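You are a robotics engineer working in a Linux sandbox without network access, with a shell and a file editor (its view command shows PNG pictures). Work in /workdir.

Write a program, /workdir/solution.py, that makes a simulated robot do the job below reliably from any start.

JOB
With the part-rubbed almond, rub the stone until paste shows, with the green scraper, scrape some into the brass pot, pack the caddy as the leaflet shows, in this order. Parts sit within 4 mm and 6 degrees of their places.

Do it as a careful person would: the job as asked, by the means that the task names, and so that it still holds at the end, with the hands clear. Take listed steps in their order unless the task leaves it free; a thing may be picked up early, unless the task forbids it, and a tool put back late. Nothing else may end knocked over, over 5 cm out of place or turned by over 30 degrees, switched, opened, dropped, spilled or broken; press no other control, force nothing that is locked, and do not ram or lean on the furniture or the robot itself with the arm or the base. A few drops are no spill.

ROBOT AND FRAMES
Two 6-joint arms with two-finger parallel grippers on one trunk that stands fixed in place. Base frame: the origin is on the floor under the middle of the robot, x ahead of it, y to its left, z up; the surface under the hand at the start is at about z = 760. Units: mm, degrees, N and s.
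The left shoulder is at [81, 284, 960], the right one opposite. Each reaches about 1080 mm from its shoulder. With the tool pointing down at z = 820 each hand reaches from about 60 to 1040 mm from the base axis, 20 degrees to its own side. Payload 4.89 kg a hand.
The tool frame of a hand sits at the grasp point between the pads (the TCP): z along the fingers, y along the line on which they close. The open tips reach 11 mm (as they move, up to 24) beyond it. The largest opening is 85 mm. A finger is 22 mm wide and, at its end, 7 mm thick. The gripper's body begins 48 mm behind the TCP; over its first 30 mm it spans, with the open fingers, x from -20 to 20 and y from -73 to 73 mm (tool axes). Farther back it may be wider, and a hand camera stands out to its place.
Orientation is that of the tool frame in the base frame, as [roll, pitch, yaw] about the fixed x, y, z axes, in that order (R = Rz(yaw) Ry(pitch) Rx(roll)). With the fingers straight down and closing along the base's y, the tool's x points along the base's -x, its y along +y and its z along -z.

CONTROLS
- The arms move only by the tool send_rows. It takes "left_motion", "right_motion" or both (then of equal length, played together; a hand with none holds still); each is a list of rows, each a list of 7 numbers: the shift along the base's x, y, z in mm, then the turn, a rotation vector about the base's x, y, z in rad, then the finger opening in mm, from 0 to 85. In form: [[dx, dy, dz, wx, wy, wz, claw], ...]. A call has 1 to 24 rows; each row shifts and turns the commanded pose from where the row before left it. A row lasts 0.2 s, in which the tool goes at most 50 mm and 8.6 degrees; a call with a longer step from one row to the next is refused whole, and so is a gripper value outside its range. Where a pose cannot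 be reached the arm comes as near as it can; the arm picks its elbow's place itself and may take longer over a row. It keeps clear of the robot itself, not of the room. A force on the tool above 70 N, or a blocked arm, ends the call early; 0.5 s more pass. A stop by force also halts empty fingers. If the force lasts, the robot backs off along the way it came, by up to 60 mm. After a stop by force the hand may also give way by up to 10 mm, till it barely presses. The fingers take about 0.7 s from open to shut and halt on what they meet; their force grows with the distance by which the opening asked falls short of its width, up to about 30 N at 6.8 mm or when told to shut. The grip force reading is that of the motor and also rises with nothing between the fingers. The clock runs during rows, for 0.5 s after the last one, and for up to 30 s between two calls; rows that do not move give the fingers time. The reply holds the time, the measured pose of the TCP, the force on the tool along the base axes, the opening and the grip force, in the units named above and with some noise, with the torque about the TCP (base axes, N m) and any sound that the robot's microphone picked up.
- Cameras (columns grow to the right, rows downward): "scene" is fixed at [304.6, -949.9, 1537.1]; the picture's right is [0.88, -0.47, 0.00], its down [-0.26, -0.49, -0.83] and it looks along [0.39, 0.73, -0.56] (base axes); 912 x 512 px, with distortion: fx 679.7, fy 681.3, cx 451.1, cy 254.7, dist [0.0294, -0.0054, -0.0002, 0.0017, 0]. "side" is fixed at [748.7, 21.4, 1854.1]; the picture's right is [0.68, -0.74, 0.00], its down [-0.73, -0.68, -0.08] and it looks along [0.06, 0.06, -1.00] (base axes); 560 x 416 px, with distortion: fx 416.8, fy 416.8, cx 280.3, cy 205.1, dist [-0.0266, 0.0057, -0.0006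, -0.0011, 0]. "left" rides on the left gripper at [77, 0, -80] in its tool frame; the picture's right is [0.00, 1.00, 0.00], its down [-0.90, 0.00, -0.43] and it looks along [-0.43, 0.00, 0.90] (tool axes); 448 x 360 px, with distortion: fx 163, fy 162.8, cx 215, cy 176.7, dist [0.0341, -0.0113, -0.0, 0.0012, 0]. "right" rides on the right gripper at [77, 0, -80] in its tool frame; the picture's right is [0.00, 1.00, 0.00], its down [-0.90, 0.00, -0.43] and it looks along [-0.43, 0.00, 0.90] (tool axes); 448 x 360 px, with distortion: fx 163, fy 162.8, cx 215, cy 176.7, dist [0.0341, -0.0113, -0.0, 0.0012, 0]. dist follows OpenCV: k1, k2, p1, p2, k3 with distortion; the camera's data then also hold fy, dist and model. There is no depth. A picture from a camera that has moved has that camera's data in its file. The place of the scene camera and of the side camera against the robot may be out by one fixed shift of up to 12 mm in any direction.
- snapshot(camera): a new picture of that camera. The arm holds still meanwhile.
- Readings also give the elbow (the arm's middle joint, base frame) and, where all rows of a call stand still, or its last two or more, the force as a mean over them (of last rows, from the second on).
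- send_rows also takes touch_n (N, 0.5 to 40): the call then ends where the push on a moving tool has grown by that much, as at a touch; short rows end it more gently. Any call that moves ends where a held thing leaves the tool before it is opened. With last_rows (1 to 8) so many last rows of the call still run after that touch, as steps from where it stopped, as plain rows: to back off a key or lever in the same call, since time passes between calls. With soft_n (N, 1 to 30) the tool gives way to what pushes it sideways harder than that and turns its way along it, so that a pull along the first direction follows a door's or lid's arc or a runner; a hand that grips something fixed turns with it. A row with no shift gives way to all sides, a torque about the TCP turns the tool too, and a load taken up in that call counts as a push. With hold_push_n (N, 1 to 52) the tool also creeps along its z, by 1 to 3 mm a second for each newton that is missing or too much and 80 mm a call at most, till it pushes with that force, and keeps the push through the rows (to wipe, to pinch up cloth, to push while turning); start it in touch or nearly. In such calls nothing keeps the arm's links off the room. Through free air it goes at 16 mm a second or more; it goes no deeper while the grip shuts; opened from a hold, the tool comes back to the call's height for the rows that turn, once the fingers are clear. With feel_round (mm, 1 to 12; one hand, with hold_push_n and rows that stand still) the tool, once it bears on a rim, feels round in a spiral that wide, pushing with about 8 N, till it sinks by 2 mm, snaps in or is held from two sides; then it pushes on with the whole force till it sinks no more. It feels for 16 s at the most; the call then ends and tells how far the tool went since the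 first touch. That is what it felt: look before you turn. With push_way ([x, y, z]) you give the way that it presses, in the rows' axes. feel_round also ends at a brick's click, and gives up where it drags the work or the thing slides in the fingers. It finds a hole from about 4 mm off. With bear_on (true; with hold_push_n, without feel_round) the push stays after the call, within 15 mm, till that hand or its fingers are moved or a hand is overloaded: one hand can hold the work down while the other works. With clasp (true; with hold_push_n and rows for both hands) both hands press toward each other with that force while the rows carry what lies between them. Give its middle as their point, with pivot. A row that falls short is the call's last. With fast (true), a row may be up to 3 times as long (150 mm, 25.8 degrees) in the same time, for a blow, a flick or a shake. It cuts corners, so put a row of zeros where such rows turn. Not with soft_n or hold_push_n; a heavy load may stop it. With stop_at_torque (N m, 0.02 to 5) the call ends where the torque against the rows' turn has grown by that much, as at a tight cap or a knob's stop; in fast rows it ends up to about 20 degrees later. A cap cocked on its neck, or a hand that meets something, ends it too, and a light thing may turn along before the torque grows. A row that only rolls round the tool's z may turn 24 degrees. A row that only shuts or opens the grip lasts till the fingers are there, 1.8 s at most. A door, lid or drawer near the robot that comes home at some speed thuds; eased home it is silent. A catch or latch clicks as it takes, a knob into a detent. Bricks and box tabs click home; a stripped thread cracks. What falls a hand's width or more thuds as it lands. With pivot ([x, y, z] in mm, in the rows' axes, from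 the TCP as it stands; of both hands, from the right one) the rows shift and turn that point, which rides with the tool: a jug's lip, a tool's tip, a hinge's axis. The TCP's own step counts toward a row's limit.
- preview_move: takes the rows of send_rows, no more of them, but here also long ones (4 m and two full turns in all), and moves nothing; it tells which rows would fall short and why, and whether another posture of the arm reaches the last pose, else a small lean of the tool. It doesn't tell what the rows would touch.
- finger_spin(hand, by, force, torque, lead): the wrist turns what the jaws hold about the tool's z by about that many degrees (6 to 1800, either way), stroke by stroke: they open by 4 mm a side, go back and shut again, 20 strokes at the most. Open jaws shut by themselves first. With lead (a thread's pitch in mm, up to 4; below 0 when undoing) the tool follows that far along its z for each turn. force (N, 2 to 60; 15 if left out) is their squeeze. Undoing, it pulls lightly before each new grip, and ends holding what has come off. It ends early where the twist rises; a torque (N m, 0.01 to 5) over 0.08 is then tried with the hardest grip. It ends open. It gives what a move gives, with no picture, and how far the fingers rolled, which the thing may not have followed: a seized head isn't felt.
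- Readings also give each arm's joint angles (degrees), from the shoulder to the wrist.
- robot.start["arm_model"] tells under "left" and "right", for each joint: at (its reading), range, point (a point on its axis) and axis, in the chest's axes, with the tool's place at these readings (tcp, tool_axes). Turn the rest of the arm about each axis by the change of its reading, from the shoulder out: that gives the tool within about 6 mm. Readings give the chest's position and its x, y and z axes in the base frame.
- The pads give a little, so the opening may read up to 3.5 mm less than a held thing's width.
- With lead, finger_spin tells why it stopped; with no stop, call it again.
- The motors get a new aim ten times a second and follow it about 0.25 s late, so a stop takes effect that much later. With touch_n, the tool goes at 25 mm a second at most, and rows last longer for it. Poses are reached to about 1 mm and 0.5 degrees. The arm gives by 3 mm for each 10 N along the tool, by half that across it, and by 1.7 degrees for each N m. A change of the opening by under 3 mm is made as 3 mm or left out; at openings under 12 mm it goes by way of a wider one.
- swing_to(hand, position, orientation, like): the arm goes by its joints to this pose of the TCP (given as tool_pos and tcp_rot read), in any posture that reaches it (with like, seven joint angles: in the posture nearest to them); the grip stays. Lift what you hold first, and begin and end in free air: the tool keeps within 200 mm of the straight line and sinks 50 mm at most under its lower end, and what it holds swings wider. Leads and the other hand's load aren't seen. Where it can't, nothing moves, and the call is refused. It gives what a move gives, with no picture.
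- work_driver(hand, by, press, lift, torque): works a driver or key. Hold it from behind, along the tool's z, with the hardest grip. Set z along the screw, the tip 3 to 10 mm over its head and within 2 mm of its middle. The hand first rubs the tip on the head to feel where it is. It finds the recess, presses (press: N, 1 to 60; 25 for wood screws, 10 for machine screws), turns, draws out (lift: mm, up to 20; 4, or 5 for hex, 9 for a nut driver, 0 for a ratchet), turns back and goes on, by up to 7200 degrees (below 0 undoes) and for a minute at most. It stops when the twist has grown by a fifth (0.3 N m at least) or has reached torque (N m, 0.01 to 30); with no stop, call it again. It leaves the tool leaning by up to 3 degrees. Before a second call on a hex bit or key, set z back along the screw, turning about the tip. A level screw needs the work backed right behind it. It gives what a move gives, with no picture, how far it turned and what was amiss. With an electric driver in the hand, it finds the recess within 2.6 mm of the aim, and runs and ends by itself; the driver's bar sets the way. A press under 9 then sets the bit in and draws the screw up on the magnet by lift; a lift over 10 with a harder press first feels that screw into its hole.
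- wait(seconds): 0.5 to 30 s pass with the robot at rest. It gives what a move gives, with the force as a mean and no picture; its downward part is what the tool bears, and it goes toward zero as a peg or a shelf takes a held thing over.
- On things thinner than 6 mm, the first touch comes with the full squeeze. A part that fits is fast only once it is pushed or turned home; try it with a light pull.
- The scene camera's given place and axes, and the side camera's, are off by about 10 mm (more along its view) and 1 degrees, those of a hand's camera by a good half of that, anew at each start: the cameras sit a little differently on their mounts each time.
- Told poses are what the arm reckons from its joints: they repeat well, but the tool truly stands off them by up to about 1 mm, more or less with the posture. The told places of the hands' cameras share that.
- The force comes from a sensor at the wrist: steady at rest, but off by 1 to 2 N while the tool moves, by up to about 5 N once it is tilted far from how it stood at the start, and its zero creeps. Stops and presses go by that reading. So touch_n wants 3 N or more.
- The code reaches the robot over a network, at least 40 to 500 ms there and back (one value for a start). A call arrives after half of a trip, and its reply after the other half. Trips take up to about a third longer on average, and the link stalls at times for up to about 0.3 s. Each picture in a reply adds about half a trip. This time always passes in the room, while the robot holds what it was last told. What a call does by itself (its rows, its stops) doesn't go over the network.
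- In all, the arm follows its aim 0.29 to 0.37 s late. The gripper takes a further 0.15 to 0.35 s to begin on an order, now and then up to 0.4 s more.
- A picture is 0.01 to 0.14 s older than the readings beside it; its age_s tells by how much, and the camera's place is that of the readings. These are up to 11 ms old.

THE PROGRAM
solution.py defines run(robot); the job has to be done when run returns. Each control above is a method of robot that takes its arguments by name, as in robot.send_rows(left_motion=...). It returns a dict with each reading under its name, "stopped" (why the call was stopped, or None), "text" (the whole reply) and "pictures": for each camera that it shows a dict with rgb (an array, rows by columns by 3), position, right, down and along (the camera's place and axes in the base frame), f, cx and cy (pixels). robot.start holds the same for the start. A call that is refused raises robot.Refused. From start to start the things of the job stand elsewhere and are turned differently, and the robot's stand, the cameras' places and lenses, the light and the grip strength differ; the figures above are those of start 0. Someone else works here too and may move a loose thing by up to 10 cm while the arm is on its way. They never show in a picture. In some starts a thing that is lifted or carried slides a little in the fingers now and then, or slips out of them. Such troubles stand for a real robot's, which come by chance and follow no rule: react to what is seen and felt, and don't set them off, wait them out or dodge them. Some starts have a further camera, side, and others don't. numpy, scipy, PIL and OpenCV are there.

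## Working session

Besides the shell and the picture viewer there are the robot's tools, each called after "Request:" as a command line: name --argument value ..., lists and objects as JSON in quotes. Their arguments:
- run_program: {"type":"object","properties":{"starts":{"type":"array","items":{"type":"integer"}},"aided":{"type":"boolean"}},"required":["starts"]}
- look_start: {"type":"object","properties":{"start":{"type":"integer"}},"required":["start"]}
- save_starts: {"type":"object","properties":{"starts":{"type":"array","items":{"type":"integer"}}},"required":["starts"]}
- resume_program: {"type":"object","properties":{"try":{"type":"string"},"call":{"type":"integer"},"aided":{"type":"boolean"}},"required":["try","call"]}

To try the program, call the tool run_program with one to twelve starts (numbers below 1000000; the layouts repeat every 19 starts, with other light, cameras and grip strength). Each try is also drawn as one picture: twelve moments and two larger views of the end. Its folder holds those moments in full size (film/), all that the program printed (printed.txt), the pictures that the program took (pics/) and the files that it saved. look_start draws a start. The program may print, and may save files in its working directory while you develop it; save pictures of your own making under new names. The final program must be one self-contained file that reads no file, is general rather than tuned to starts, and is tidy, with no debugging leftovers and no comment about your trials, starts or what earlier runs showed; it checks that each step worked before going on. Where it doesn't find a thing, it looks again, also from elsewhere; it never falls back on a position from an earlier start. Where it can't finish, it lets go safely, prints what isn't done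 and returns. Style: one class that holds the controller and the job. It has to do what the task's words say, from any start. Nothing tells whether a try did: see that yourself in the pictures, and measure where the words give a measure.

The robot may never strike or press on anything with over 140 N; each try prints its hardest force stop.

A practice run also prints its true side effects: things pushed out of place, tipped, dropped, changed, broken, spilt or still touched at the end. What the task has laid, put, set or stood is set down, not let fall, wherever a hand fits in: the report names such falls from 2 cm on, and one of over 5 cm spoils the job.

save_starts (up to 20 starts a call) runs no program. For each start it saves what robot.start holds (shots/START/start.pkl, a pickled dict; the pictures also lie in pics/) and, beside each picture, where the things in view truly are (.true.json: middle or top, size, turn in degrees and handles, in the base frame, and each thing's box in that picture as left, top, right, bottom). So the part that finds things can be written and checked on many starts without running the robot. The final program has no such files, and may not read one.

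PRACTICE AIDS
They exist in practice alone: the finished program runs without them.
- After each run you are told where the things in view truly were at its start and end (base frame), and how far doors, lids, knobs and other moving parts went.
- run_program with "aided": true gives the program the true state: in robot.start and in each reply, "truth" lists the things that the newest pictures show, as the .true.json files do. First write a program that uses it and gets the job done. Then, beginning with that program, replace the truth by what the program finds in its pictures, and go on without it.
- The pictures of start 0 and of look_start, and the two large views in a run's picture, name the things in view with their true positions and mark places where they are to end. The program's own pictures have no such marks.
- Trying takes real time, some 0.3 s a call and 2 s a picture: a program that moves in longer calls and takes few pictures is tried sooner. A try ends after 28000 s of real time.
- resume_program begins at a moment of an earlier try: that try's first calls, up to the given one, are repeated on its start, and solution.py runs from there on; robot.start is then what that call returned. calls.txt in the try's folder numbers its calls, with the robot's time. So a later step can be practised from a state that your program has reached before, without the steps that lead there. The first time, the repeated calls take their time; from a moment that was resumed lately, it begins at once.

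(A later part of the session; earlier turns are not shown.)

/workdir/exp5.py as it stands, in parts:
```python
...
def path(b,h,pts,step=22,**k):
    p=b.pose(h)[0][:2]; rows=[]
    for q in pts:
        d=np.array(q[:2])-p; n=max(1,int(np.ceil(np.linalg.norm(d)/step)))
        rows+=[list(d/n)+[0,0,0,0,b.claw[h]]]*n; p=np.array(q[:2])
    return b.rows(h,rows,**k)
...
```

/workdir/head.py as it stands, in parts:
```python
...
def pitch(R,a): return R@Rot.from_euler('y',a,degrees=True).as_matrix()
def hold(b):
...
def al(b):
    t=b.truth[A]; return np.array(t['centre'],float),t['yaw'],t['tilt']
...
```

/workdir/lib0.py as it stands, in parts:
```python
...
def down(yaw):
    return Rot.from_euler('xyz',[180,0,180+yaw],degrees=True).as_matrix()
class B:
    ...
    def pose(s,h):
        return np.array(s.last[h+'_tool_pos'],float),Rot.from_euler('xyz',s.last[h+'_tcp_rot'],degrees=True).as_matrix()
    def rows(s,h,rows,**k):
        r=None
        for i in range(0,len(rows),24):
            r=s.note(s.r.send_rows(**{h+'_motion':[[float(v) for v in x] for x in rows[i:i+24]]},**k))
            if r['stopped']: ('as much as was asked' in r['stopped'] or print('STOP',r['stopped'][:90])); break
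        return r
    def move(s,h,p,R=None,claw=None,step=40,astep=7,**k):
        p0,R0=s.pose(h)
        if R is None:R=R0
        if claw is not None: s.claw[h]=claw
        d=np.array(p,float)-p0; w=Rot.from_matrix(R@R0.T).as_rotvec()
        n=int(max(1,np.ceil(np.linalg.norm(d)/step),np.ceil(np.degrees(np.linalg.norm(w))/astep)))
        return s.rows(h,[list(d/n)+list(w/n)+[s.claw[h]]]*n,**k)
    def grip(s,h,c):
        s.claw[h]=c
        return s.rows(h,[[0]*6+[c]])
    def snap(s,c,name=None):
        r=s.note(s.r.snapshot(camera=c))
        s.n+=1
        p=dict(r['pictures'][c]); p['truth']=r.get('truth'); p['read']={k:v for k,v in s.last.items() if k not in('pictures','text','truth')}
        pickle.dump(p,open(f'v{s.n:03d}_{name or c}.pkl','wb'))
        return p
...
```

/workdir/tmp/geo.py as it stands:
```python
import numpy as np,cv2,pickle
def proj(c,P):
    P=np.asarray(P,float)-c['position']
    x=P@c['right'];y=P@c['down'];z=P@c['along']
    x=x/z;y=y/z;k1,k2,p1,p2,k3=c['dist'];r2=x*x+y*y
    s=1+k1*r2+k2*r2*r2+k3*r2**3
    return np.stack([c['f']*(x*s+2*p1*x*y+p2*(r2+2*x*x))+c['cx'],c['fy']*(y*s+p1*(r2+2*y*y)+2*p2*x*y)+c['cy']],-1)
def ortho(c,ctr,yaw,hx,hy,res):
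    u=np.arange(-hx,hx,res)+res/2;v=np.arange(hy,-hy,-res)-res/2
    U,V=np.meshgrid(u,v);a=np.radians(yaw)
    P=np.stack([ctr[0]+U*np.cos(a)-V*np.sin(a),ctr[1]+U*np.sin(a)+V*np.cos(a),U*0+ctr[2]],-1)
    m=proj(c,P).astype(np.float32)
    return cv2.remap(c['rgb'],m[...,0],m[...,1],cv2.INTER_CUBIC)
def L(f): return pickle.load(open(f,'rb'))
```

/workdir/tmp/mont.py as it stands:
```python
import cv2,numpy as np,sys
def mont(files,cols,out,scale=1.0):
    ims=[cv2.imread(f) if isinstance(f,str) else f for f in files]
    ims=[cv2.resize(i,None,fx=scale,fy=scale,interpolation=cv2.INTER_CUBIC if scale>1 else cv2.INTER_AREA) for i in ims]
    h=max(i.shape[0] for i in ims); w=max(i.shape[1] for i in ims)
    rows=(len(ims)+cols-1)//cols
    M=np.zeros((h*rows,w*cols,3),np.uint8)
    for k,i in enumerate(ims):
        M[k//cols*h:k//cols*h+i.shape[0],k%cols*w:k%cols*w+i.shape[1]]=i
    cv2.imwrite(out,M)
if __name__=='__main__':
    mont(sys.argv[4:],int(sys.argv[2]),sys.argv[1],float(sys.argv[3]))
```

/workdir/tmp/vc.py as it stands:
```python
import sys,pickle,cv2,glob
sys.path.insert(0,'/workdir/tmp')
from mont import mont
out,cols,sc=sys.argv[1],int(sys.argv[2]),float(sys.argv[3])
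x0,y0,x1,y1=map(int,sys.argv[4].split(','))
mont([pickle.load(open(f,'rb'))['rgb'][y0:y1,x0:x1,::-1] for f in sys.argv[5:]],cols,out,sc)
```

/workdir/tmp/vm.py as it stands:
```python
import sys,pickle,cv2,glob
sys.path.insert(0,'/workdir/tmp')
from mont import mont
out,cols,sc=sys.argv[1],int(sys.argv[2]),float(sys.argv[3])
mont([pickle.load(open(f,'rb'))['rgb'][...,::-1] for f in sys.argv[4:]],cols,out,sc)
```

Request:
run_program --starts '[12,17]' --aided true

```text
start 12: the program ran to its end; ended at 309 s after 99 calls; force stops 0; side effects: stone is still touched; picture: runs/037_start12/film.png
truly, at the start (base frame, mm): part-rubbed almond middle [806.0, -218.0, 779.0], turned 145.0 degrees; rubbing stone middle [809.0, -204.0, 769.0], turned -93.0 degrees; green scraper middle [518.0, 16.0, 767.0], turned 95.0 degrees; brass pot middle [716.0, -367.0, 773.0], turned -85.0 degrees; teak caddy middle [561.0, -224.0, 769.0], turned -99.0 degrees; face-pack spatula middle [527.0, -519.0, 764.0], turned 95.0 degrees; sandalwood stick middle [608.0, 44.0, 768.0], turned 6.0 degrees; turmeric root middle [605.0, 128.0, 767.0], turned -15.0 degrees; nutmeg middle [582.0, 177.0, 769.0], turned 13.0 degrees; pot lid middle [620.0, -447.0, 773.0], turned -91.0 degrees; almond middle [700.0, 4.0, 764.0], turned -52.0 degrees; almond middle [737.0, 67.0, 768.0], turned 103.0 degrees; almond middle [711.0, 151.0, 764.0], turned 28.0 degrees; small steel bowl middle [735.0, -466.0, 775.0], turned -92.0 degrees; wide steel bowl middle [753.0, 63.0, 776.0], turned -92.0 degrees; almond middle [752.0, 49.0, 768.0], turned -72.0 degrees
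truly, at the end (base frame, mm): part-rubbed almond middle [807.0, -219.0, 779.0], turned 142.0 degrees; rubbing stone middle [811.0, -204.0, 769.0], turned -93.0 degrees; green scraper middle [518.0, 16.0, 767.0], turned 95.0 degrees; brass pot middle [716.0, -367.0, 773.0], turned -85.0 degrees; teak caddy middle [561.0, -224.0, 769.0], turned -99.0 degrees; face-pack spatula middle [527.0, -519.0, 764.0], turned 95.0 degrees; sandalwood stick middle [608.0, 44.0, 768.0], turned 6.0 degrees; turmeric root middle [605.0, 128.0, 767.0], turned -15.0 degrees; nutmeg middle [582.0, 177.0, 769.0], turned 13.0 degrees; pot lid middle [620.0, -447.0, 773.0], turned -91.0 degrees; fluted steel plate middle [811.0, -197.0, 771.0], turned -93.0 degrees; almond middle [700.0, 4.0, 764.0], turned -52.0 degrees; glass bowl middle [959.0, -389.0, 788.0], turned -97.0 degrees; almond middle [752.0, 49.0, 768.0], turned -72.0 degrees; almond middle [773.0, 62.0, 768.0], turned -87.0 degrees; wide steel bowl middle [753.0, 63.0, 776.0], turned -92.0 degrees
 12.3 [816.0, -154.9, 798.9] [179.8, 45.0, 80.1] F [0.1, 0.5, 2.1] T [0.0, -0.07, -0.01] gap 29.6 0.0
 14.8 [816.5, -154.6, 798.6] [-179.9, 45.3, 80.2] F [-3.6, 1.9, 14.0] T [-0.07, 0.01, 0.0] gap 30.0 1.7
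== 0 0 0 g9.6 z778.6 | -1,-0 y1 t0 z777.7 F1.3/1.5 g10.0 | -1,-1 y1 t0 z777.6 F1.4/1.8 g10.4 | -1,-1 y1 t0 z777.5 F1.6/2.0 g10.4 | -2,-0 y1 t0 z777.7 F1.5/1.1 g10.4 lifted 779.0
== 6 0 2 g9.6 z777.9 | -0,-0 y-1 t0 z777.1 F1.6/1.1 g10.4 | -0,-0 y-1 t0 z777.1 F1.5/0.6 g10.4 | 0,-0 y-1 t0 z776.7 F2.6/2.7 g10.8 | 1,-0 y-2 t0 z776.6 F3.2/2.9 g10.8 lifted 779.0
== 0 6 0 g9.6 z778.3 | 0,-0 y1 t0 z777.9 F1.5/1.7 g10.0 | -0,-1 y2 t0 z777.9 F2.6/1.7 g10.0 | 0,-0 y1 t1 z777.3 F2.0/1.4 g10.8 | 0,-0 y1 t2 z777.3 F1.2/2.0 g10.8 lifted 791.0
== 6 6 2 g9.6 z777.5 | -2,-0 y0 t0 z777.4 F2.1/1.8 g10.0 | -3,0 y-1 t0 z777.4 F1.9/1.5 g10.0 | -3,0 y-2 t1 z777.4 F2.3/3.7 g10.0 | -2,0 y-2 t1 z777.4 F2.9/3.4 g10.0 lifted 779.0
== 10 0 3 g9.6 z777.7 | -0,1 y-2 t0 z776.9 F1.7/1.6 g10.0 | -0,0 y-2 t0 z776.8 F2.0/1.6 g10.4 | -1,0 y-2 t0 z776.8 F1.8/1.4 g10.4 | -1,-0 y-2 t0 z776.8 F2.7/3.9 g10.4 lifted 779.0
== 10 0 10 g9.6 z777.7 | -1,-0 y-1 t0 z777.0 F2.3/1.8 g10.0 | -0,0 y-1 t0 z776.9 F2.0/2.0 g10.4 | -0,-0 y-1 t0 z776.8 F1.8/1.1 g10.4 | -0,0 y-2 t0 z776.5 F2.1/1.7 g10.4 lifted 779.0
== 0 10 0 g9.6 z778.7 | 1,0 y0 t2 z777.6 F2.3/1.8 g10.4 | 0,0 y0 t1 z777.4 F2.4/2.1 g10.8 | 0,0 y0 t0 z777.0 F2.3/1.8 g10.8 | -0,-0 y0 t0 z777.2 F2.3/2.9 g10.8 lifted 792.0
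== 15 0 10 g9.2 z775.6 | -27,9 y1 t0 z775.5 F2.5/2.0 g9.6 lifted 779.0
== 20 0 11 g10.0 z777.6 | -1,-0 y-5 t3 z776.6 F1.5/1.4 g10.0 | -1,-0 y-5 t1 z776.0 F3.1/3.3 g10.4 | -2,0 y-5 t2 z776.1 F2.8/1.7 g10.0 | -2,-0 y-5 t2 z776.0 F1.7/1.4 g10.4 lifted 779.0
== 0 0 0 g9.6 z778.2 | -0,-0 y1 t0 z777.5 F2.1/2.2 g10.4 | -0,-0 y1 t0 z777.7 F1.9/1.5 g10.4 | -1,-0 y2 t0 z777.4 F3.1/2.9 g10.4 | -1,0 y2 t0 z777.3 F2.5/2.7 g10.4 lifted 779.0

start 17: the program ran to its end; ended at 225 s after 71 calls; force stops 0; side effects: stone is still touched; picture: runs/037_start17/film.png
truly, at the start (base frame, mm): part-rubbed almond middle [789.0, -202.0, 779.0], turned 149.0 degrees; rubbing stone middle [791.0, -188.0, 769.0], turned -89.0 degrees; green scraper middle [529.0, -42.0, 767.0], turned 14.0 degrees; brass pot middle [690.0, -403.0, 773.0], turned -92.0 degrees; teak caddy middle [582.0, -246.0, 769.0], turned -97.0 degrees; face-pack spatula middle [504.0, -569.0, 764.0], turned -110.0 degrees; sandalwood stick middle [592.0, 52.0, 768.0], turned 8.0 degrees; turmeric root middle [601.0, 101.0, 767.0], turned -5.0 degrees; nutmeg middle [579.0, 169.0, 769.0], turned -4.0 degrees; pot lid middle [584.0, -474.0, 773.0], turned -89.0 degrees; almond middle [713.0, 121.0, 764.0], turned 26.0 degrees; small steel bowl middle [720.0, -497.0, 775.0], turned -94.0 degrees; almond middle [737.0, 36.0, 768.0], turned 101.0 degrees; almond middle [699.0, -26.0, 764.0], turned -54.0 degrees; wide steel bowl middle [753.0, 32.0, 776.0], turned -94.0 degrees; almond middle [757.0, 47.0, 768.0], turned 76.0 degrees
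truly, at the end (base frame, mm): part-rubbed almond middle [787.0, -210.0, 780.0], turned 78.0 degrees; rubbing stone middle [793.0, -188.0, 769.0], turned -88.0 degrees; green scraper middle [529.0, -42.0, 767.0], turned 14.0 degrees; brass pot middle [690.0, -403.0, 773.0], turned -92.0 degrees; teak caddy middle [582.0, -246.0, 769.0], turned -97.0 degrees; face-pack spatula middle [504.0, -569.0, 764.0], turned -110.0 degrees; sandalwood stick middle [592.0, 52.0, 768.0], turned 8.0 degrees; turmeric root middle [601.0, 101.0, 767.0], turned -5.0 degrees; nutmeg middle [579.0, 169.0, 769.0], turned -4.0 degrees; pot lid middle [584.0, -474.0, 773.0], turned -89.0 degrees; fluted steel plate middle [793.0, -181.0, 771.0], turned -89.0 degrees; almond middle [699.0, -26.0, 764.0], turned -54.0 degrees; almond middle [752.0, 18.0, 768.0], turned -74.0 degrees; almond middle [773.0, 30.0, 768.0], turned -89.0 degrees; wide steel bowl middle [753.0, 32.0, 776.0], turned -94.0 degrees; almond middle [737.0, 36.0, 768.0], turned 101.0 degrees
 14.1 [799.0, -138.3, 799.2] [179.9, 45.1, 80.0] F [-1.2, 0.4, 1.2] T [0.01, -0.11, 0.14] gap 30.4 0.0
 16.7 [799.5, -138.3, 798.6] [179.9, 45.6, 79.9] F [-4.4, 1.7, 14.5] T [-0.14, 0.14, 0.1] gap 30.8 2.1
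== 0 0 0 g9.0 z778.8 | -1,-1 y1 t0 z778.0 F1.4/0.6 g9.8 | -1,-1 y1 t0 z777.8 F1.5/1.5 g9.8 | -0,-1 y2 t0 z777.8 F1.1/1.7 g9.8 | -1,-1 y2 t0 z777.7 F2.5/3.1 g10.1 lifted 779.0
== 6 0 2 g9.0 z778.5 | -0,-0 y0 t0 z777.6 F1.1/1.8 g9.4 | -1,-0 y0 t0 z777.4 F1.8/2.6 g9.8 | -0,-0 y0 t0 z777.5 F2.0/2.6 g9.8 | -1,-1 y0 t0 z777.3 F1.1/1.8 g9.8 lifted 779.0
== 0 6 0 g8.6 z780.1 | -3,-0 y-7 t0 z779.6 F0.7/1.2 g9.0 | -7,-3 y-1 t0 z779.9 F1.8/2.6 g9.0 lifted 779.0
== 6 6 2 g8.6 z779.5 | -3,-1 y-1 t0 z778.9 F1.4/2.9 g9.0 | -15,-3 y2 t1 z778.8 F1.2/2.5 g9.0 lifted 779.0
== 10 0 3 g9.0 z778.3 | -4,-0 y0 t0 z777.3 F0.9/1.2 g9.0 | -5,-1 y0 t0 z777.1 F1.1/1.6 g9.4 | -7,-1 y-1 t1 z776.9 F1.9/1.8 g9.4 | -31,-0 y-71 t0 z776.5 F1.9/1.9 g9.0 lifted 779.0
== 10 0 10 g9.0 z778.7 | -0,-0 y0 t1 z777.9 F1.3/2.1 g9.8 | 1,-0 y0 t1 z777.8 F1.6/1.7 g9.8 | 1,-0 y-2 t1 z777.8 F1.5/1.9 g9.8 | 1,-0 y-2 t2 z777.4 F1.4/1.3 g9.8 lifted 779.0
== 0 10 0 g8.6 z779.1 | 0,-1 y-3 t77 z777.9 F0.8/-0.2 g8.6 | 3,-1 y-3 t70 z777.7 F0.6/-0.2 g8.6 | 7,-0 y-2 t57 z777.4 F0.6/-0.4 g8.6 | 7,-0 y-2 t58 z776.6 F1.0/0.6 g8.6 lifted 780.0
bad [ 787. -210.  780.] 60
```

```bash
cd /workdir; cat > tmp/c2.py <<'E'
import sys; sys.path.insert(0,'tmp')
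from geo import *
import glob
ims=[]
for f in sys.argv[1:]:
    c=L(f); tr=c['truth']; tr=tr['things'] if isinstance(tr,dict) else tr
    t=[x for x in tr if x['name']=='rubbing stone'][0]
    ims.append(ortho(c,[t['centre'][0],t['centre'][1],775],0,75,75,0.3))
cv2.imwrite('tmp/o.png',np.hstack(ims)[...,::-1])
E
python3 tmp/c2.py runs/037_start12/v*.pkl
```

```text
(no output)
```

View /workdir/tmp/o.png

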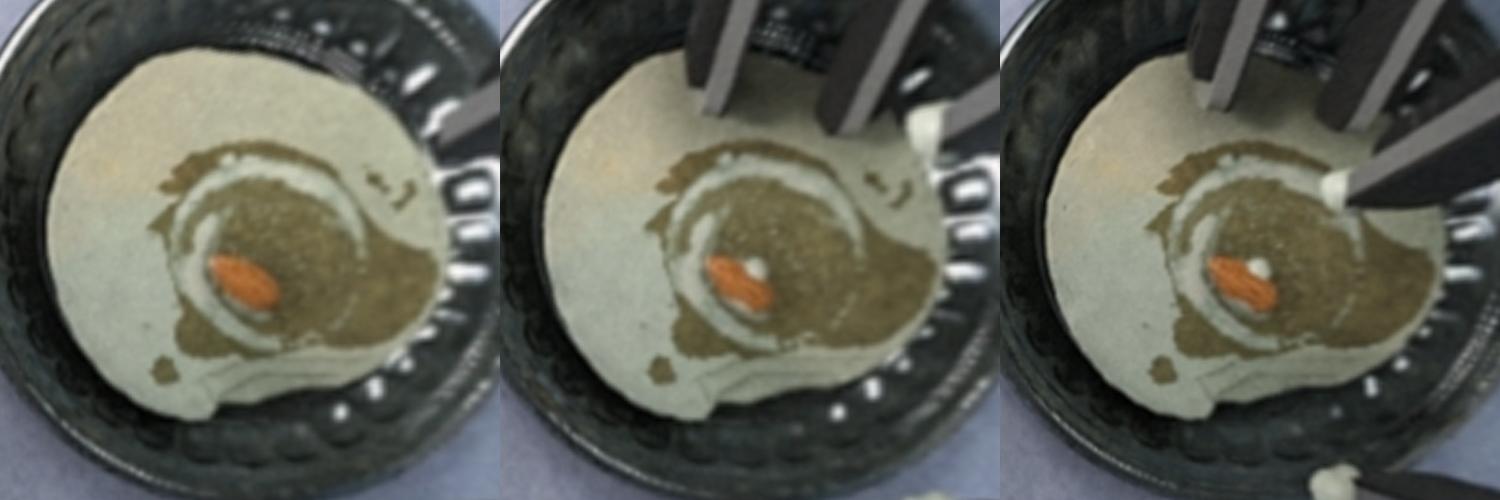

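```bash
cd /workdir; python3 tmp/c2.py runs/037_start17/v001*.pkl runs/037_start17/v003*.pkl runs/036_start17/v002*.pkl; cp tmp/o.png tmp/o1.png; python3 tmp/vm.py tmp/o2.png 3 1.116 runs/037_start17/v003*.pkl runs/036_start17/v002*.pkl runs/037_start12/v003*.pkl; python3 -c "
import cv2,numpy as np
a=cv2.imread('tmp/o1.png');b=cv2.imread('tmp/o2.png');b=cv2.resize(b,(a.shape[1],b.shape[0]));cv2.imwrite('tmp/o.png',np.vstack([a,b]))"
```

```text
(no output)
```

View /workdir/tmp/o.png

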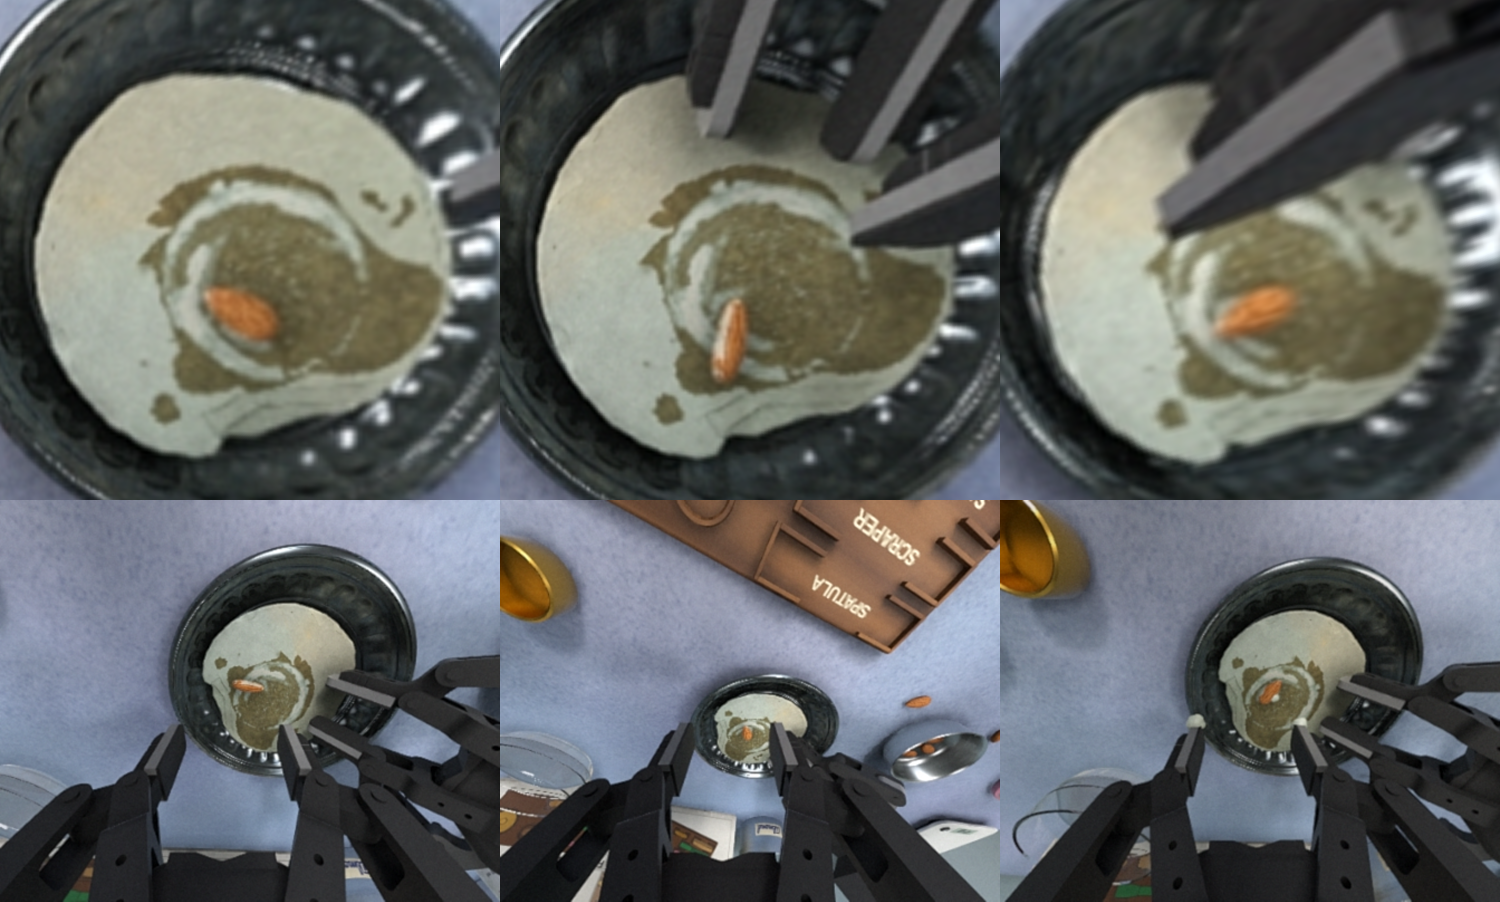

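```bash
cd /workdir; cat > e19.py <<'E'
def run(robot):
    b=B(robot); h='right'; T=b.truth
    a,yaw,_=al(b); home=a.copy(); gap=10; yaw=(yaw+90)%180-90
    look=a+[30,-20,70]
    b.move(h,look,down(0),60)
    hold(b); b.snap(h,'before')
    R=pitch(down(yaw),-8); c=np.array([9,0,24.2]); cc=np.array([11,0,24.2])
    p=a-R@c+down(yaw)[:,0]*26
    b.move(h,p+[0,0,12],R,gap); b.rows(h,[[0]*6+[gap]]*5); b.move(h,p+[0,0,-8],R,touch_n=3,step=1.5); z0=(b.pose(h)[0]+R@cc)[2]; print('z0',z0)
    b.move(h,p+[0,0,12],R)
    for rep in range(4):
        a,yaw,t=al(b); yaw=(yaw+90)%180-90
        if t>10 or abs(a[2]-779)>2: print('bad',a,t); break
        R=pitch(down(yaw),-8); p=a-R@c
        b.move(h,p+[0,0,12],R,gap); b.rows(h,[[0]*6+[gap]]*5); b.move(h,p+[0,0,6],R)
        f0=b.last[h+'_wrist_force'][2]
        b.move(h,p+[0,0,-5],R,touch_n=3,step=1.5); s='== g%.1f z%.1f'%(b.last[h+'_finger_gap'],(b.pose(h)[0]+R@cc)[2]-z0)
        for k in range(10):
            q,Rq=b.pose(h); tip=q+Rq@cc
            f=b.last[h+'_wrist_force'][2]-f0; dz=-np.clip(3.5-f,-3,4)*(0.3 if k==0 else 0.15); dz=max(dz,z0+1.5-tip[2])
            if k==0: b.rows(h,[[0,0,dz,0,0,0,gap]]); dz=0
            b.rows(h,[[*(down(yaw)[:2,1]*d),dz if i==0 else 0,0,0,0,gap] for i,d in enumerate([18,-18,-18,18]*6)])
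            q,Rq=b.pose(h); rel=down(yaw).T@(al(b)[0]-q-Rq@c); F=np.array(b.last[h+'_wrist_force'])
            s+=' | %.0f,%.0f z%.1f F%.1f/%.1f g%.1f/%.1f'%(rel[0],rel[1],(q+Rq@cc)[2]-z0,np.hypot(*F[:2]),F[2]-f0,b.last[h+'_finger_gap'],b.last[h+'_gripper_force'])
            if np.abs(rel[:2]).max()>7: break
        b.snap(h,'in'); b.grip(h,20)
        b.move(h,b.pose(h)[0]+[0,0,14]); print(s,'lifted',al(b))
        b.move(h,look,down(0),60); b.snap(h,'after')
E
cat lib0.py head.py e19.py > solution.py
cat > tmp/cad.py <<'E'
import sys; sys.path.insert(0,'tmp')
from geo import *
from scipy.optimize import least_squares
from scipy.spatial.transform import Rotation as Rot
from scipy import ndimage as ni
C=[L('runs/003_start0/'+n+'.pkl') for n in ['v004_caddy','v005_caddy2','v006_caddy3','v013_caddy4']]
lab=np.array([[302,128],[293,252],[236,378],[559,375],[672,247],[893,335]],float)
wid=[180,180,150,170,135,110]
vis=[[0,1,2,3,4,5],[0,1,2,3,4],[1,2,3,4,5],[0,3,4,5]]
def world(u,v,z=770,ctr=(707,11),yaw=-106):
    U=(u+.5)*.3-165;V=75-(v+.5)*.3;a=np.radians(yaw)
    return np.array([ctr[0]+U*np.cos(a)-V*np.sin(a),ctr[1]+U*np.sin(a)+V*np.cos(a),z])
obs=[]
for i,c in enumerate(C):
    o=ortho(c,[707,11,770],-106,165,75,.3).astype(float)[...,2]
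    for j in vis[i]:
        u,v=lab[j]
        for it in range(4):
            x0,x1,y0,y1=int(u-wid[j]/2-10),int(u+wid[j]/2+10),int(v-24),int(v+24)
            w=o[y0:y1,x0:x1]; w=np.clip(w-np.percentile(w,25)-15,0,None); cy,cx=ni.center_of_mass(w); u,v=x0+cx,y0+cy
        obs.append((i,j,proj(c,world(u,v))))
def fix(c,w):
    R=Rot.from_rotvec(w).as_matrix(); d=dict(c)
    for k in('right','down','along'): d[k]=R@np.array(c[k])
    return d
def res(x):
    return np.concatenate([proj(fix(C[i],x[:3]),[*x[4+2*j:6+2*j],x[3]])-p for i,j,p in obs])
x=least_squares(res,np.r_[0,0,0,765,np.ravel([world(*l)[:2] for l in lab])]); print(np.degrees(x.x[:3]),x.x[3],np.std(x.fun))
x=x.x; C=[fix(c,x[:3]) for c in C]
import pickle; pickle.dump((C,x),open('tmp/cadfit.pkl','wb'))
ims=[ortho(C[0],[707,11,x[3]],-106,165,75,.25),ortho(C[2],[707,11,x[3]],-106,165,75,.25)]
cv2.imwrite('tmp/o.png',np.vstack(ims)[...,::-1])
E
python3 tmp/cad.py
```

```text
[-0.75422659 -0.17545093  0.34083413] 764.7653710163142 0.9056281141836419
```

Request:
run_program --starts '[12]' --aided true

```text
start 12: the program ran to its end; ended at 268 s after 82 calls; force stops 0; side effects: stone is still touched; picture: runs/038_start12/film.png
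truly, at the start (base frame, mm): part-rubbed almond middle [806.0, -218.0, 779.0], turned 145.0 degrees; rubbing stone middle [809.0, -204.0, 769.0], turned -93.0 degrees; green scraper middle [518.0, 16.0, 767.0], turned 95.0 degrees; brass pot middle [716.0, -367.0, 773.0], turned -85.0 degrees; teak caddy middle [561.0, -224.0, 769.0], turned -99.0 degrees; face-pack spatula middle [527.0, -519.0, 764.0], turned 95.0 degrees; sandalwood stick middle [608.0, 44.0, 768.0], turned 6.0 degrees; turmeric root middle [605.0, 128.0, 767.0], turned -15.0 degrees; nutmeg middle [582.0, 177.0, 769.0], turned 13.0 degrees; pot lid middle [620.0, -447.0, 773.0], turned -91.0 degrees; almond middle [700.0, 4.0, 764.0], turned -52.0 degrees; almond middle [737.0, 67.0, 768.0], turned 103.0 degrees; almond middle [711.0, 151.0, 764.0], turned 28.0 degrees; small steel bowl middle [735.0, -466.0, 775.0], turned -92.0 degrees; wide steel bowl middle [753.0, 63.0, 776.0], turned -92.0 degrees; almond middle [752.0, 49.0, 768.0], turned -72.0 degrees
truly, at the end (base frame, mm): part-rubbed almond middle [833.0, -237.0, 779.0], turned 170.0 degrees; rubbing stone middle [812.0, -205.0, 769.0], turned -94.0 degrees; green scraper middle [518.0, 16.0, 767.0], turned 95.0 degrees; brass pot middle [716.0, -367.0, 773.0], turned -85.0 degrees; teak caddy middle [561.0, -224.0, 769.0], turned -99.0 degrees; face-pack spatula middle [527.0, -519.0, 764.0], turned 95.0 degrees; sandalwood stick middle [608.0, 44.0, 768.0], turned 6.0 degrees; turmeric root middle [605.0, 128.0, 767.0], turned -15.0 degrees; nutmeg middle [582.0, 177.0, 769.0], turned 13.0 degrees; pot lid middle [620.0, -447.0, 773.0], turned -91.0 degrees; fluted steel plate middle [812.0, -198.0, 771.0], turned -94.0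 degrees; almond middle [700.0, 4.0, 764.0], turned -52.0 degrees; glass bowl middle [959.0, -389.0, 788.0], turned -97.0 degrees; almond middle [752.0, 49.0, 768.0], turned -72.0 degrees; almond middle [773.0, 62.0, 768.0], turned -87.0 degrees; wide steel bowl middle [753.0, 63.0, 776.0], turned -92.0 degrees
 12.7 [816.2, -154.7, 798.8] [179.8, 45.0, 80.2] F [-0.5, 0.6, 2.2] T [-0.01, -0.1, 0.07] gap 29.6 0.1
 15.2 [817.1, -154.7, 798.4] [179.9, 45.7, 79.8] F [-3.7, 1.8, 15.4] T [-0.07, 0.11, -0.03] gap 30.0 2.0
z0 775.3046086258933
== g9.6 z1.8 | -2,-0 z1.8 F1.4/1.7 g9.6/0.2 | -2,-0 z1.5 F1.5/0.9 g10.0/1.7 | -2,-0 z1.3 F1.7/0.9 g10.0/1.5 | -3,-0 z1.5 F0.9/1.2 g9.6/0.8 | -4,-1 z1.8 F0.7/-0.1 g9.6/0.4 | -4,-0 z1.4 F0.8/0.6 g9.6/0.9 | -10,0 z0.9 F0.6/0.2 g9.2/0.8 lifted (array([ 814., -223.,  779.]), 145.0, 0)
== g10.4 z1.1 | 1,0 z1.5 F0.8/0.6 g10.4/0.3 | 2,0 z1.4 F1.0/0.4 g10.4/0.7 | 1,-0 z1.5 F1.2/0.3 g10.4/0.8 | 3,-0 z1.9 F0.2/0.2 g10.4/0.2 | 1,-0 z1.4 F1.4/1.4 g10.8/0.5 | 2,-0 z1.5 F0.5/1.1 g10.4/0.8 | 2,-0 z1.4 F1.1/0.0 g10.8/0.7 | 2,-1 z1.4 F0.8/0.9 g10.4/0.6 | 3,-1 z1.7 F1.4/0.1 g10.4/0.4 | 2,-0 z1.5 F1.2/0.3 g10.8/1.0 lifted (array([ 812., -221.,  779.]), 144.0, 0)
== g10.0 z2.1 | -1,0 z1.2 F2.6/1.8 g10.4/2.3 | -2,0 z1.6 F2.2/0.7 g10.0/1.1 | -4,-0 z1.4 F1.6/0.5 g10.0/0.3 | -7,-0 z1.3 F0.7/-0.8 g9.6/0.1 | -25,-2 z2.0 F2.1/0.9 g9.6/0.7 lifted (array([ 832., -237.,  779.]), 170.0, 0)
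== g10.4 z1.5 | 0,-0 z1.5 F1.7/1.4 g10.4/0.8 | -0,0 z1.0 F1.7/1.6 g10.8/2.3 | 0,-0 z1.5 F2.1/0.7 g10.0/0.1 | 0,-0 z1.6 F1.0/1.1 g10.0/0.4 | 0,0 z1.7 F2.1/1.8 g10.4/0.9 | -0,0 z1.3 F1.9/1.4 g10.4/1.2 | -0,-0 z1.6 F1.4/0.6 g10.0/0.7 | -2,-0 z1.4 F0.4/1.0 g10.4/0.8 | -1,-0 z1.6 F1.0/1.4 g10.0/0.8 | -1,0 z1.8 F0.8/-0.3 g10.0/0.1 lifted (array([ 833., -237.,  779.]), 170.0, 0)
```

```bash
cd /workdir; cp tmp/o.png tmp/cad.png; python3 tmp/c2.py runs/038_start12/v001*.pkl runs/038_start12/v005*.pkl runs/038_start12/v009*.pkl; cp tmp/o.png tmp/o1.png; python3 tmp/vc.py tmp/o2.png 3 3.33 140,130,290,250 runs/038_start12/v00[248]*.pkl; python3 -c "
import cv2,numpy as np
a=cv2.imread('tmp/o1.png');b=cv2.imread('tmp/o2.png');b=cv2.resize(b,(a.shape[1],b.shape[0]));cv2.imwrite('tmp/o.png',np.vstack([a,b]))"
```

```text
(no output)
```

View /workdir/tmp/o.png

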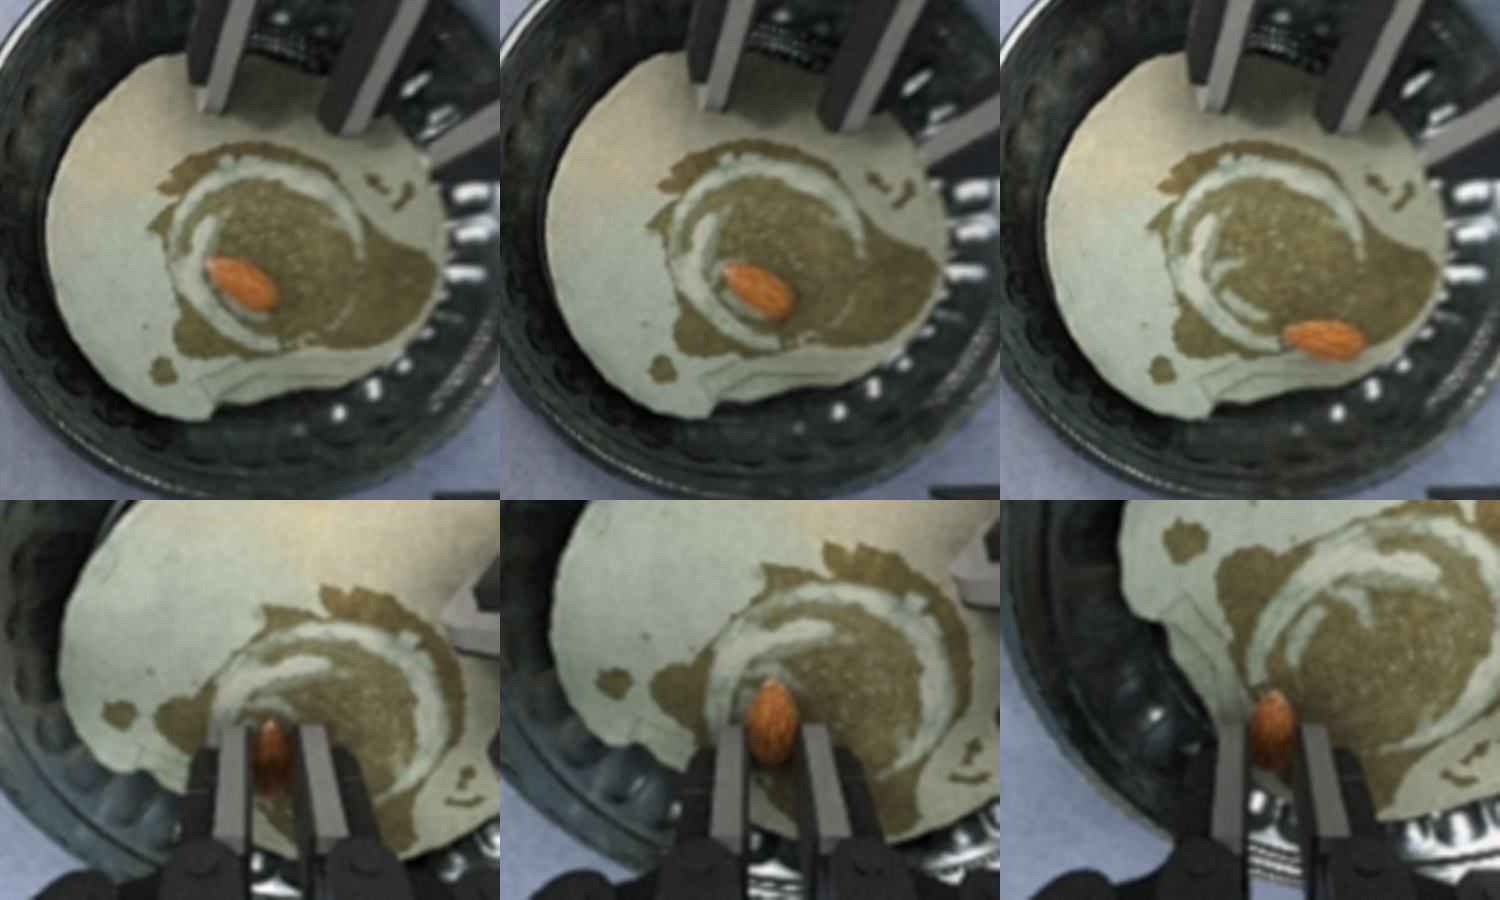

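View /workdir/tmp/cad.png

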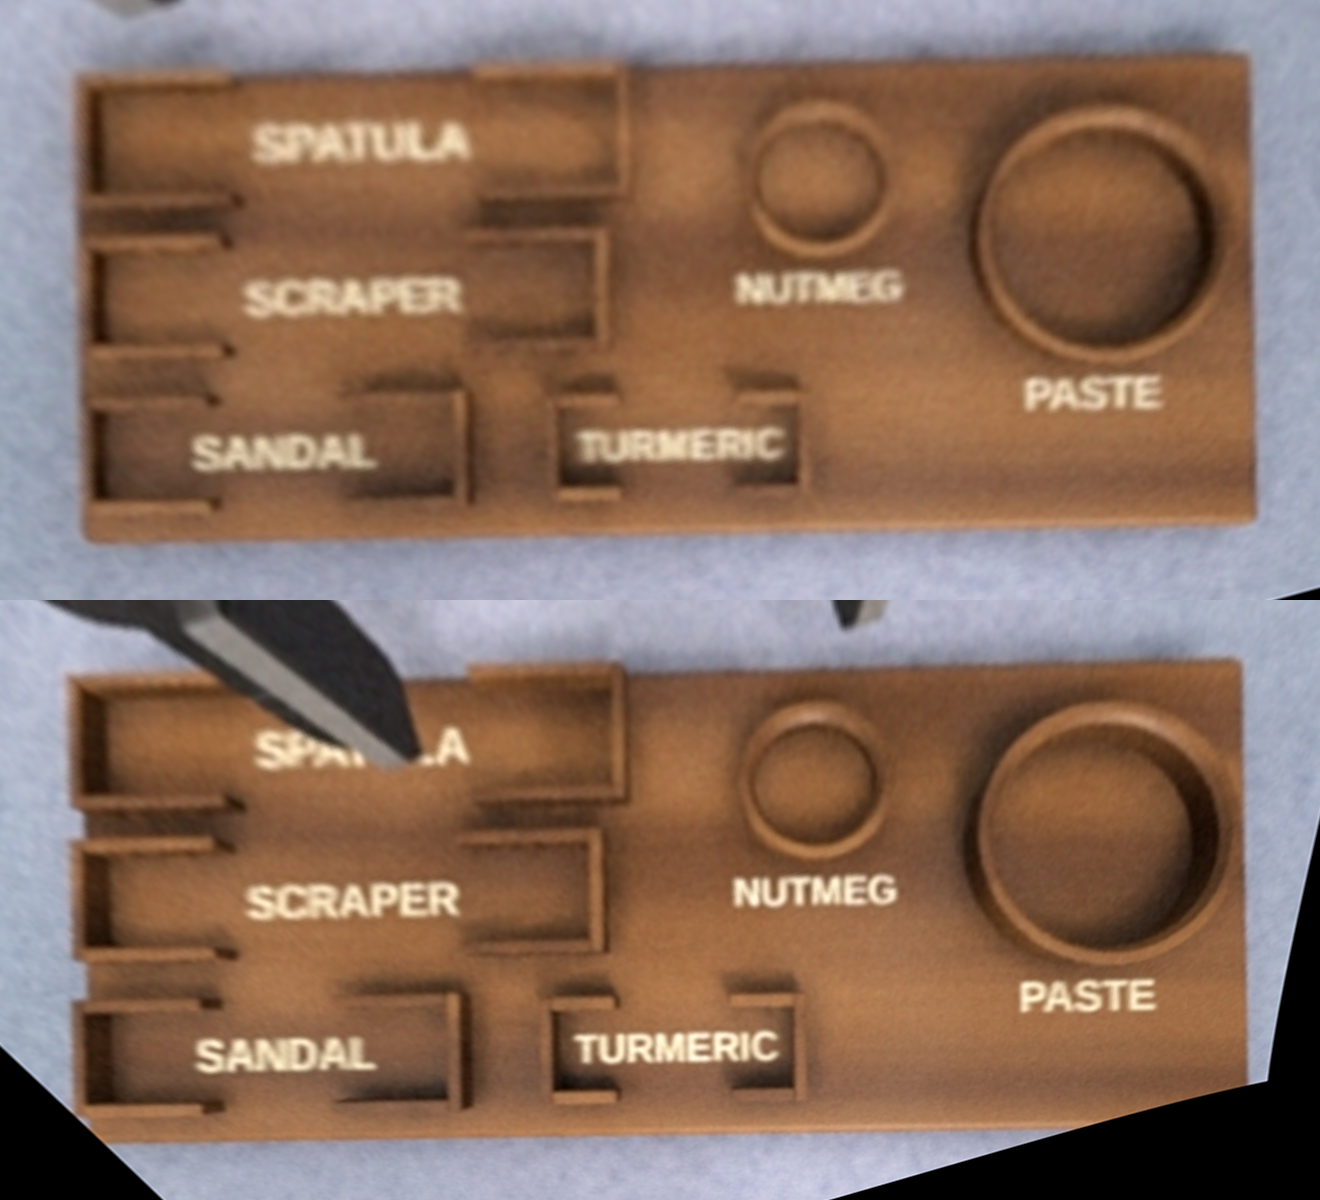

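```bash
cd /workdir; python3 - <<'E'
import sys; sys.path.insert(0,'tmp')
from geo import *
import json
ims=[]
for i in range(19):
    s=L(f'shots/{i}/start.pkl'); T={}
    for cam in ('side','right','left','scene'):
        for t in json.load(open(f'shots/{i}/pics/000_{cam}.true.json'))['things']: T[t['name']]=t
    t=T['teak caddy']
    ims.append(ortho(s['pictures']['right'],[*t['centre'][:2],767],t['yaw'],175,80,1.0))
ims.append(ims[0]*0)
cv2.imwrite('tmp/o.png',np.vstack([np.hstack(ims[i:i+4]) for i in range(0,20,4)])[...,::-1])
print(json.dumps(s['arm_model']['right'])[:1500])
E
```

```text
{"at": [-2.53, -4.4, 0.0, 109.91, 105.61, 89.92, -2.4], "range": [[-170.0, 170.0], [-95.0, 112.0], [0.0, 0.0], [2.0, 164.0], [-66.0, 273.0], [-170.0, 170.0], [-175.0, 175.0]], "point": [[60.0, -420.0, 0.0], [66.1, -282.1, 0.0], [66.1, -282.1, 0.0], [27.8, -411.6, 423.7], [405.1, -428.2, 318.9], [410.7, -301.4, 318.9], [510.8, -305.6, 219.1]], "axis": [[0.0, 0.0, 1.0], [0.0441, 0.999, 0.0], [0.0, 0.0, 0.0], [0.0441, 0.999, 0.0], [-0.0441, -0.999, 0.0], [-0.999, 0.0441, -0.0018], [0.0018, 0.0013, -1.0]], "slides": [false, false, false, false, false, false, false], "tcp": [511.1, -305.4, 77.1], "tool_axes": [[-1.0, 0.0022, -0.0018], [0.0022, 1.0, 0.0013], [0.0018, 0.0013, -1.0]]}
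```

View /workdir/tmp/o.png

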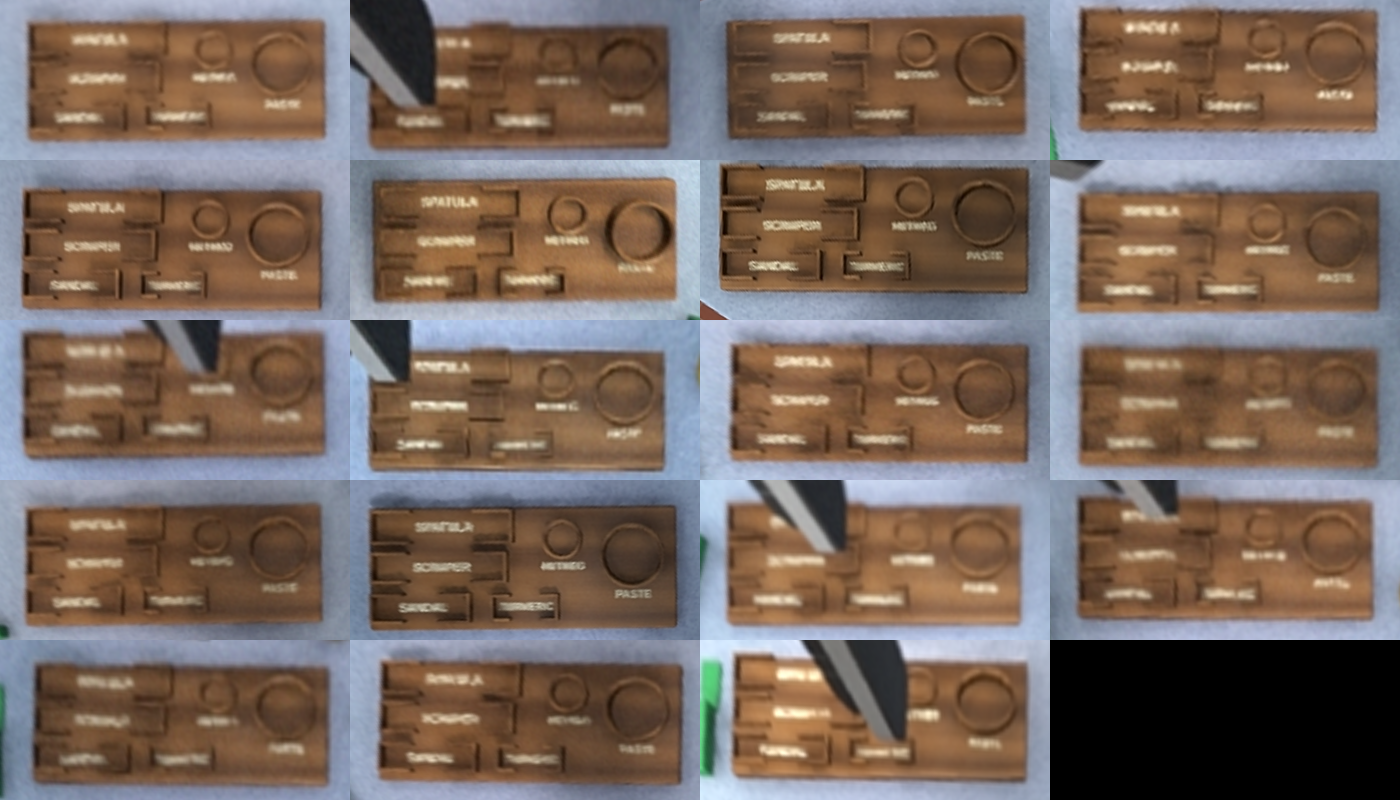

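```bash
cd /workdir; cat > e20.py <<'E'
def run(robot):
    b=B(robot); h='right'; T=b.truth
    b.move('left',[450,450,1050],down(0))
    def view(P,yaw,pi,dist,name):
        R=pitch(down(yaw),-pi); cam=np.array(P,float)-R@np.array([-0.2,0,0.98])*dist
        p=cam-R@np.array([77,0,-80.]); 
        q,Rq=b.pose(h); y0=np.degrees(np.arctan2(Rq[1,1],Rq[0,1]))-90; y0=(y0+150)%360-150
        if abs(yaw-y0)>150: b.move(h,(p+q)/2+[0,0,30],down((yaw+y0)/2),85)
        b.move(h,p,R,85); b.snap(h,name)
    c=np.array(T['teak caddy']['centre'],float); cy=T['teak caddy']['yaw']; U=Rot.from_euler('z',cy,degrees=True).as_matrix()
    for u,yaw,d in [(0,cy+90,190),(0,cy+90,150),(-70,cy+90,135),(70,cy+90,135),(-40,cy,170),(50,cy,150),(-50,cy+180,150),(40,cy+180,170),(0,cy+270,150),(-60,cy+270,135)]:
        view(c+U[:,0]*u,yaw,0,d,'caddy')
    R=down(cy+180)
    for u,v in [(65,-35),(115,24),(54,30),(-135,0),(-135,40),(-135,-38),(-22,-38)]:
        p=c+U@[u,v,0]; p[2]=812; g={115:54,54:28}.get(u,0 if u==65 else 18)
        b.move(h,p+[0,0,10],R,g); b.grip(h,g); b.move(h,p,R); b.move(h,p-[0,0,25],R,touch_n=3,step=1.5); print(u,v,b.pose(h)[0][2]-24.2,b.last['right_wrist_force']); b.move(h,p+[0,0,10],R)
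    p=c+U@[0,100,0]; p[2]=822; b.move(h,p,R,10); p[2]=795; b.move(h,p,R); b.move(h,p-[0,0,25],R,touch_n=3,step=1.5); print('table',b.pose(h)[0][2]-24.2,b.last['right_wrist_force']); b.move(h,p+[0,0,60],R)
    for n in ['green scraper','sandalwood stick','turmeric root','nutmeg','brass pot','pot lid','face-pack spatula']:
        P=np.array(T[n]['centre'],float); y=(T[n]['yaw']+90)%180-90
        if 'pot' in n: y=0
        nm=n.replace(' ','_')
        view(P,y,-10,140,nm); view(P,y+90,-10,140,nm); view(P+[0,0,10],y+90,38,135,nm); view(P+[0,0,10],y,38,135,nm)
        b.move(h,b.pose(h)[0]+[0,0,50],down(0))
E
cat lib0.py head.py e20.py > solution.py
```

```text
(no output)
```

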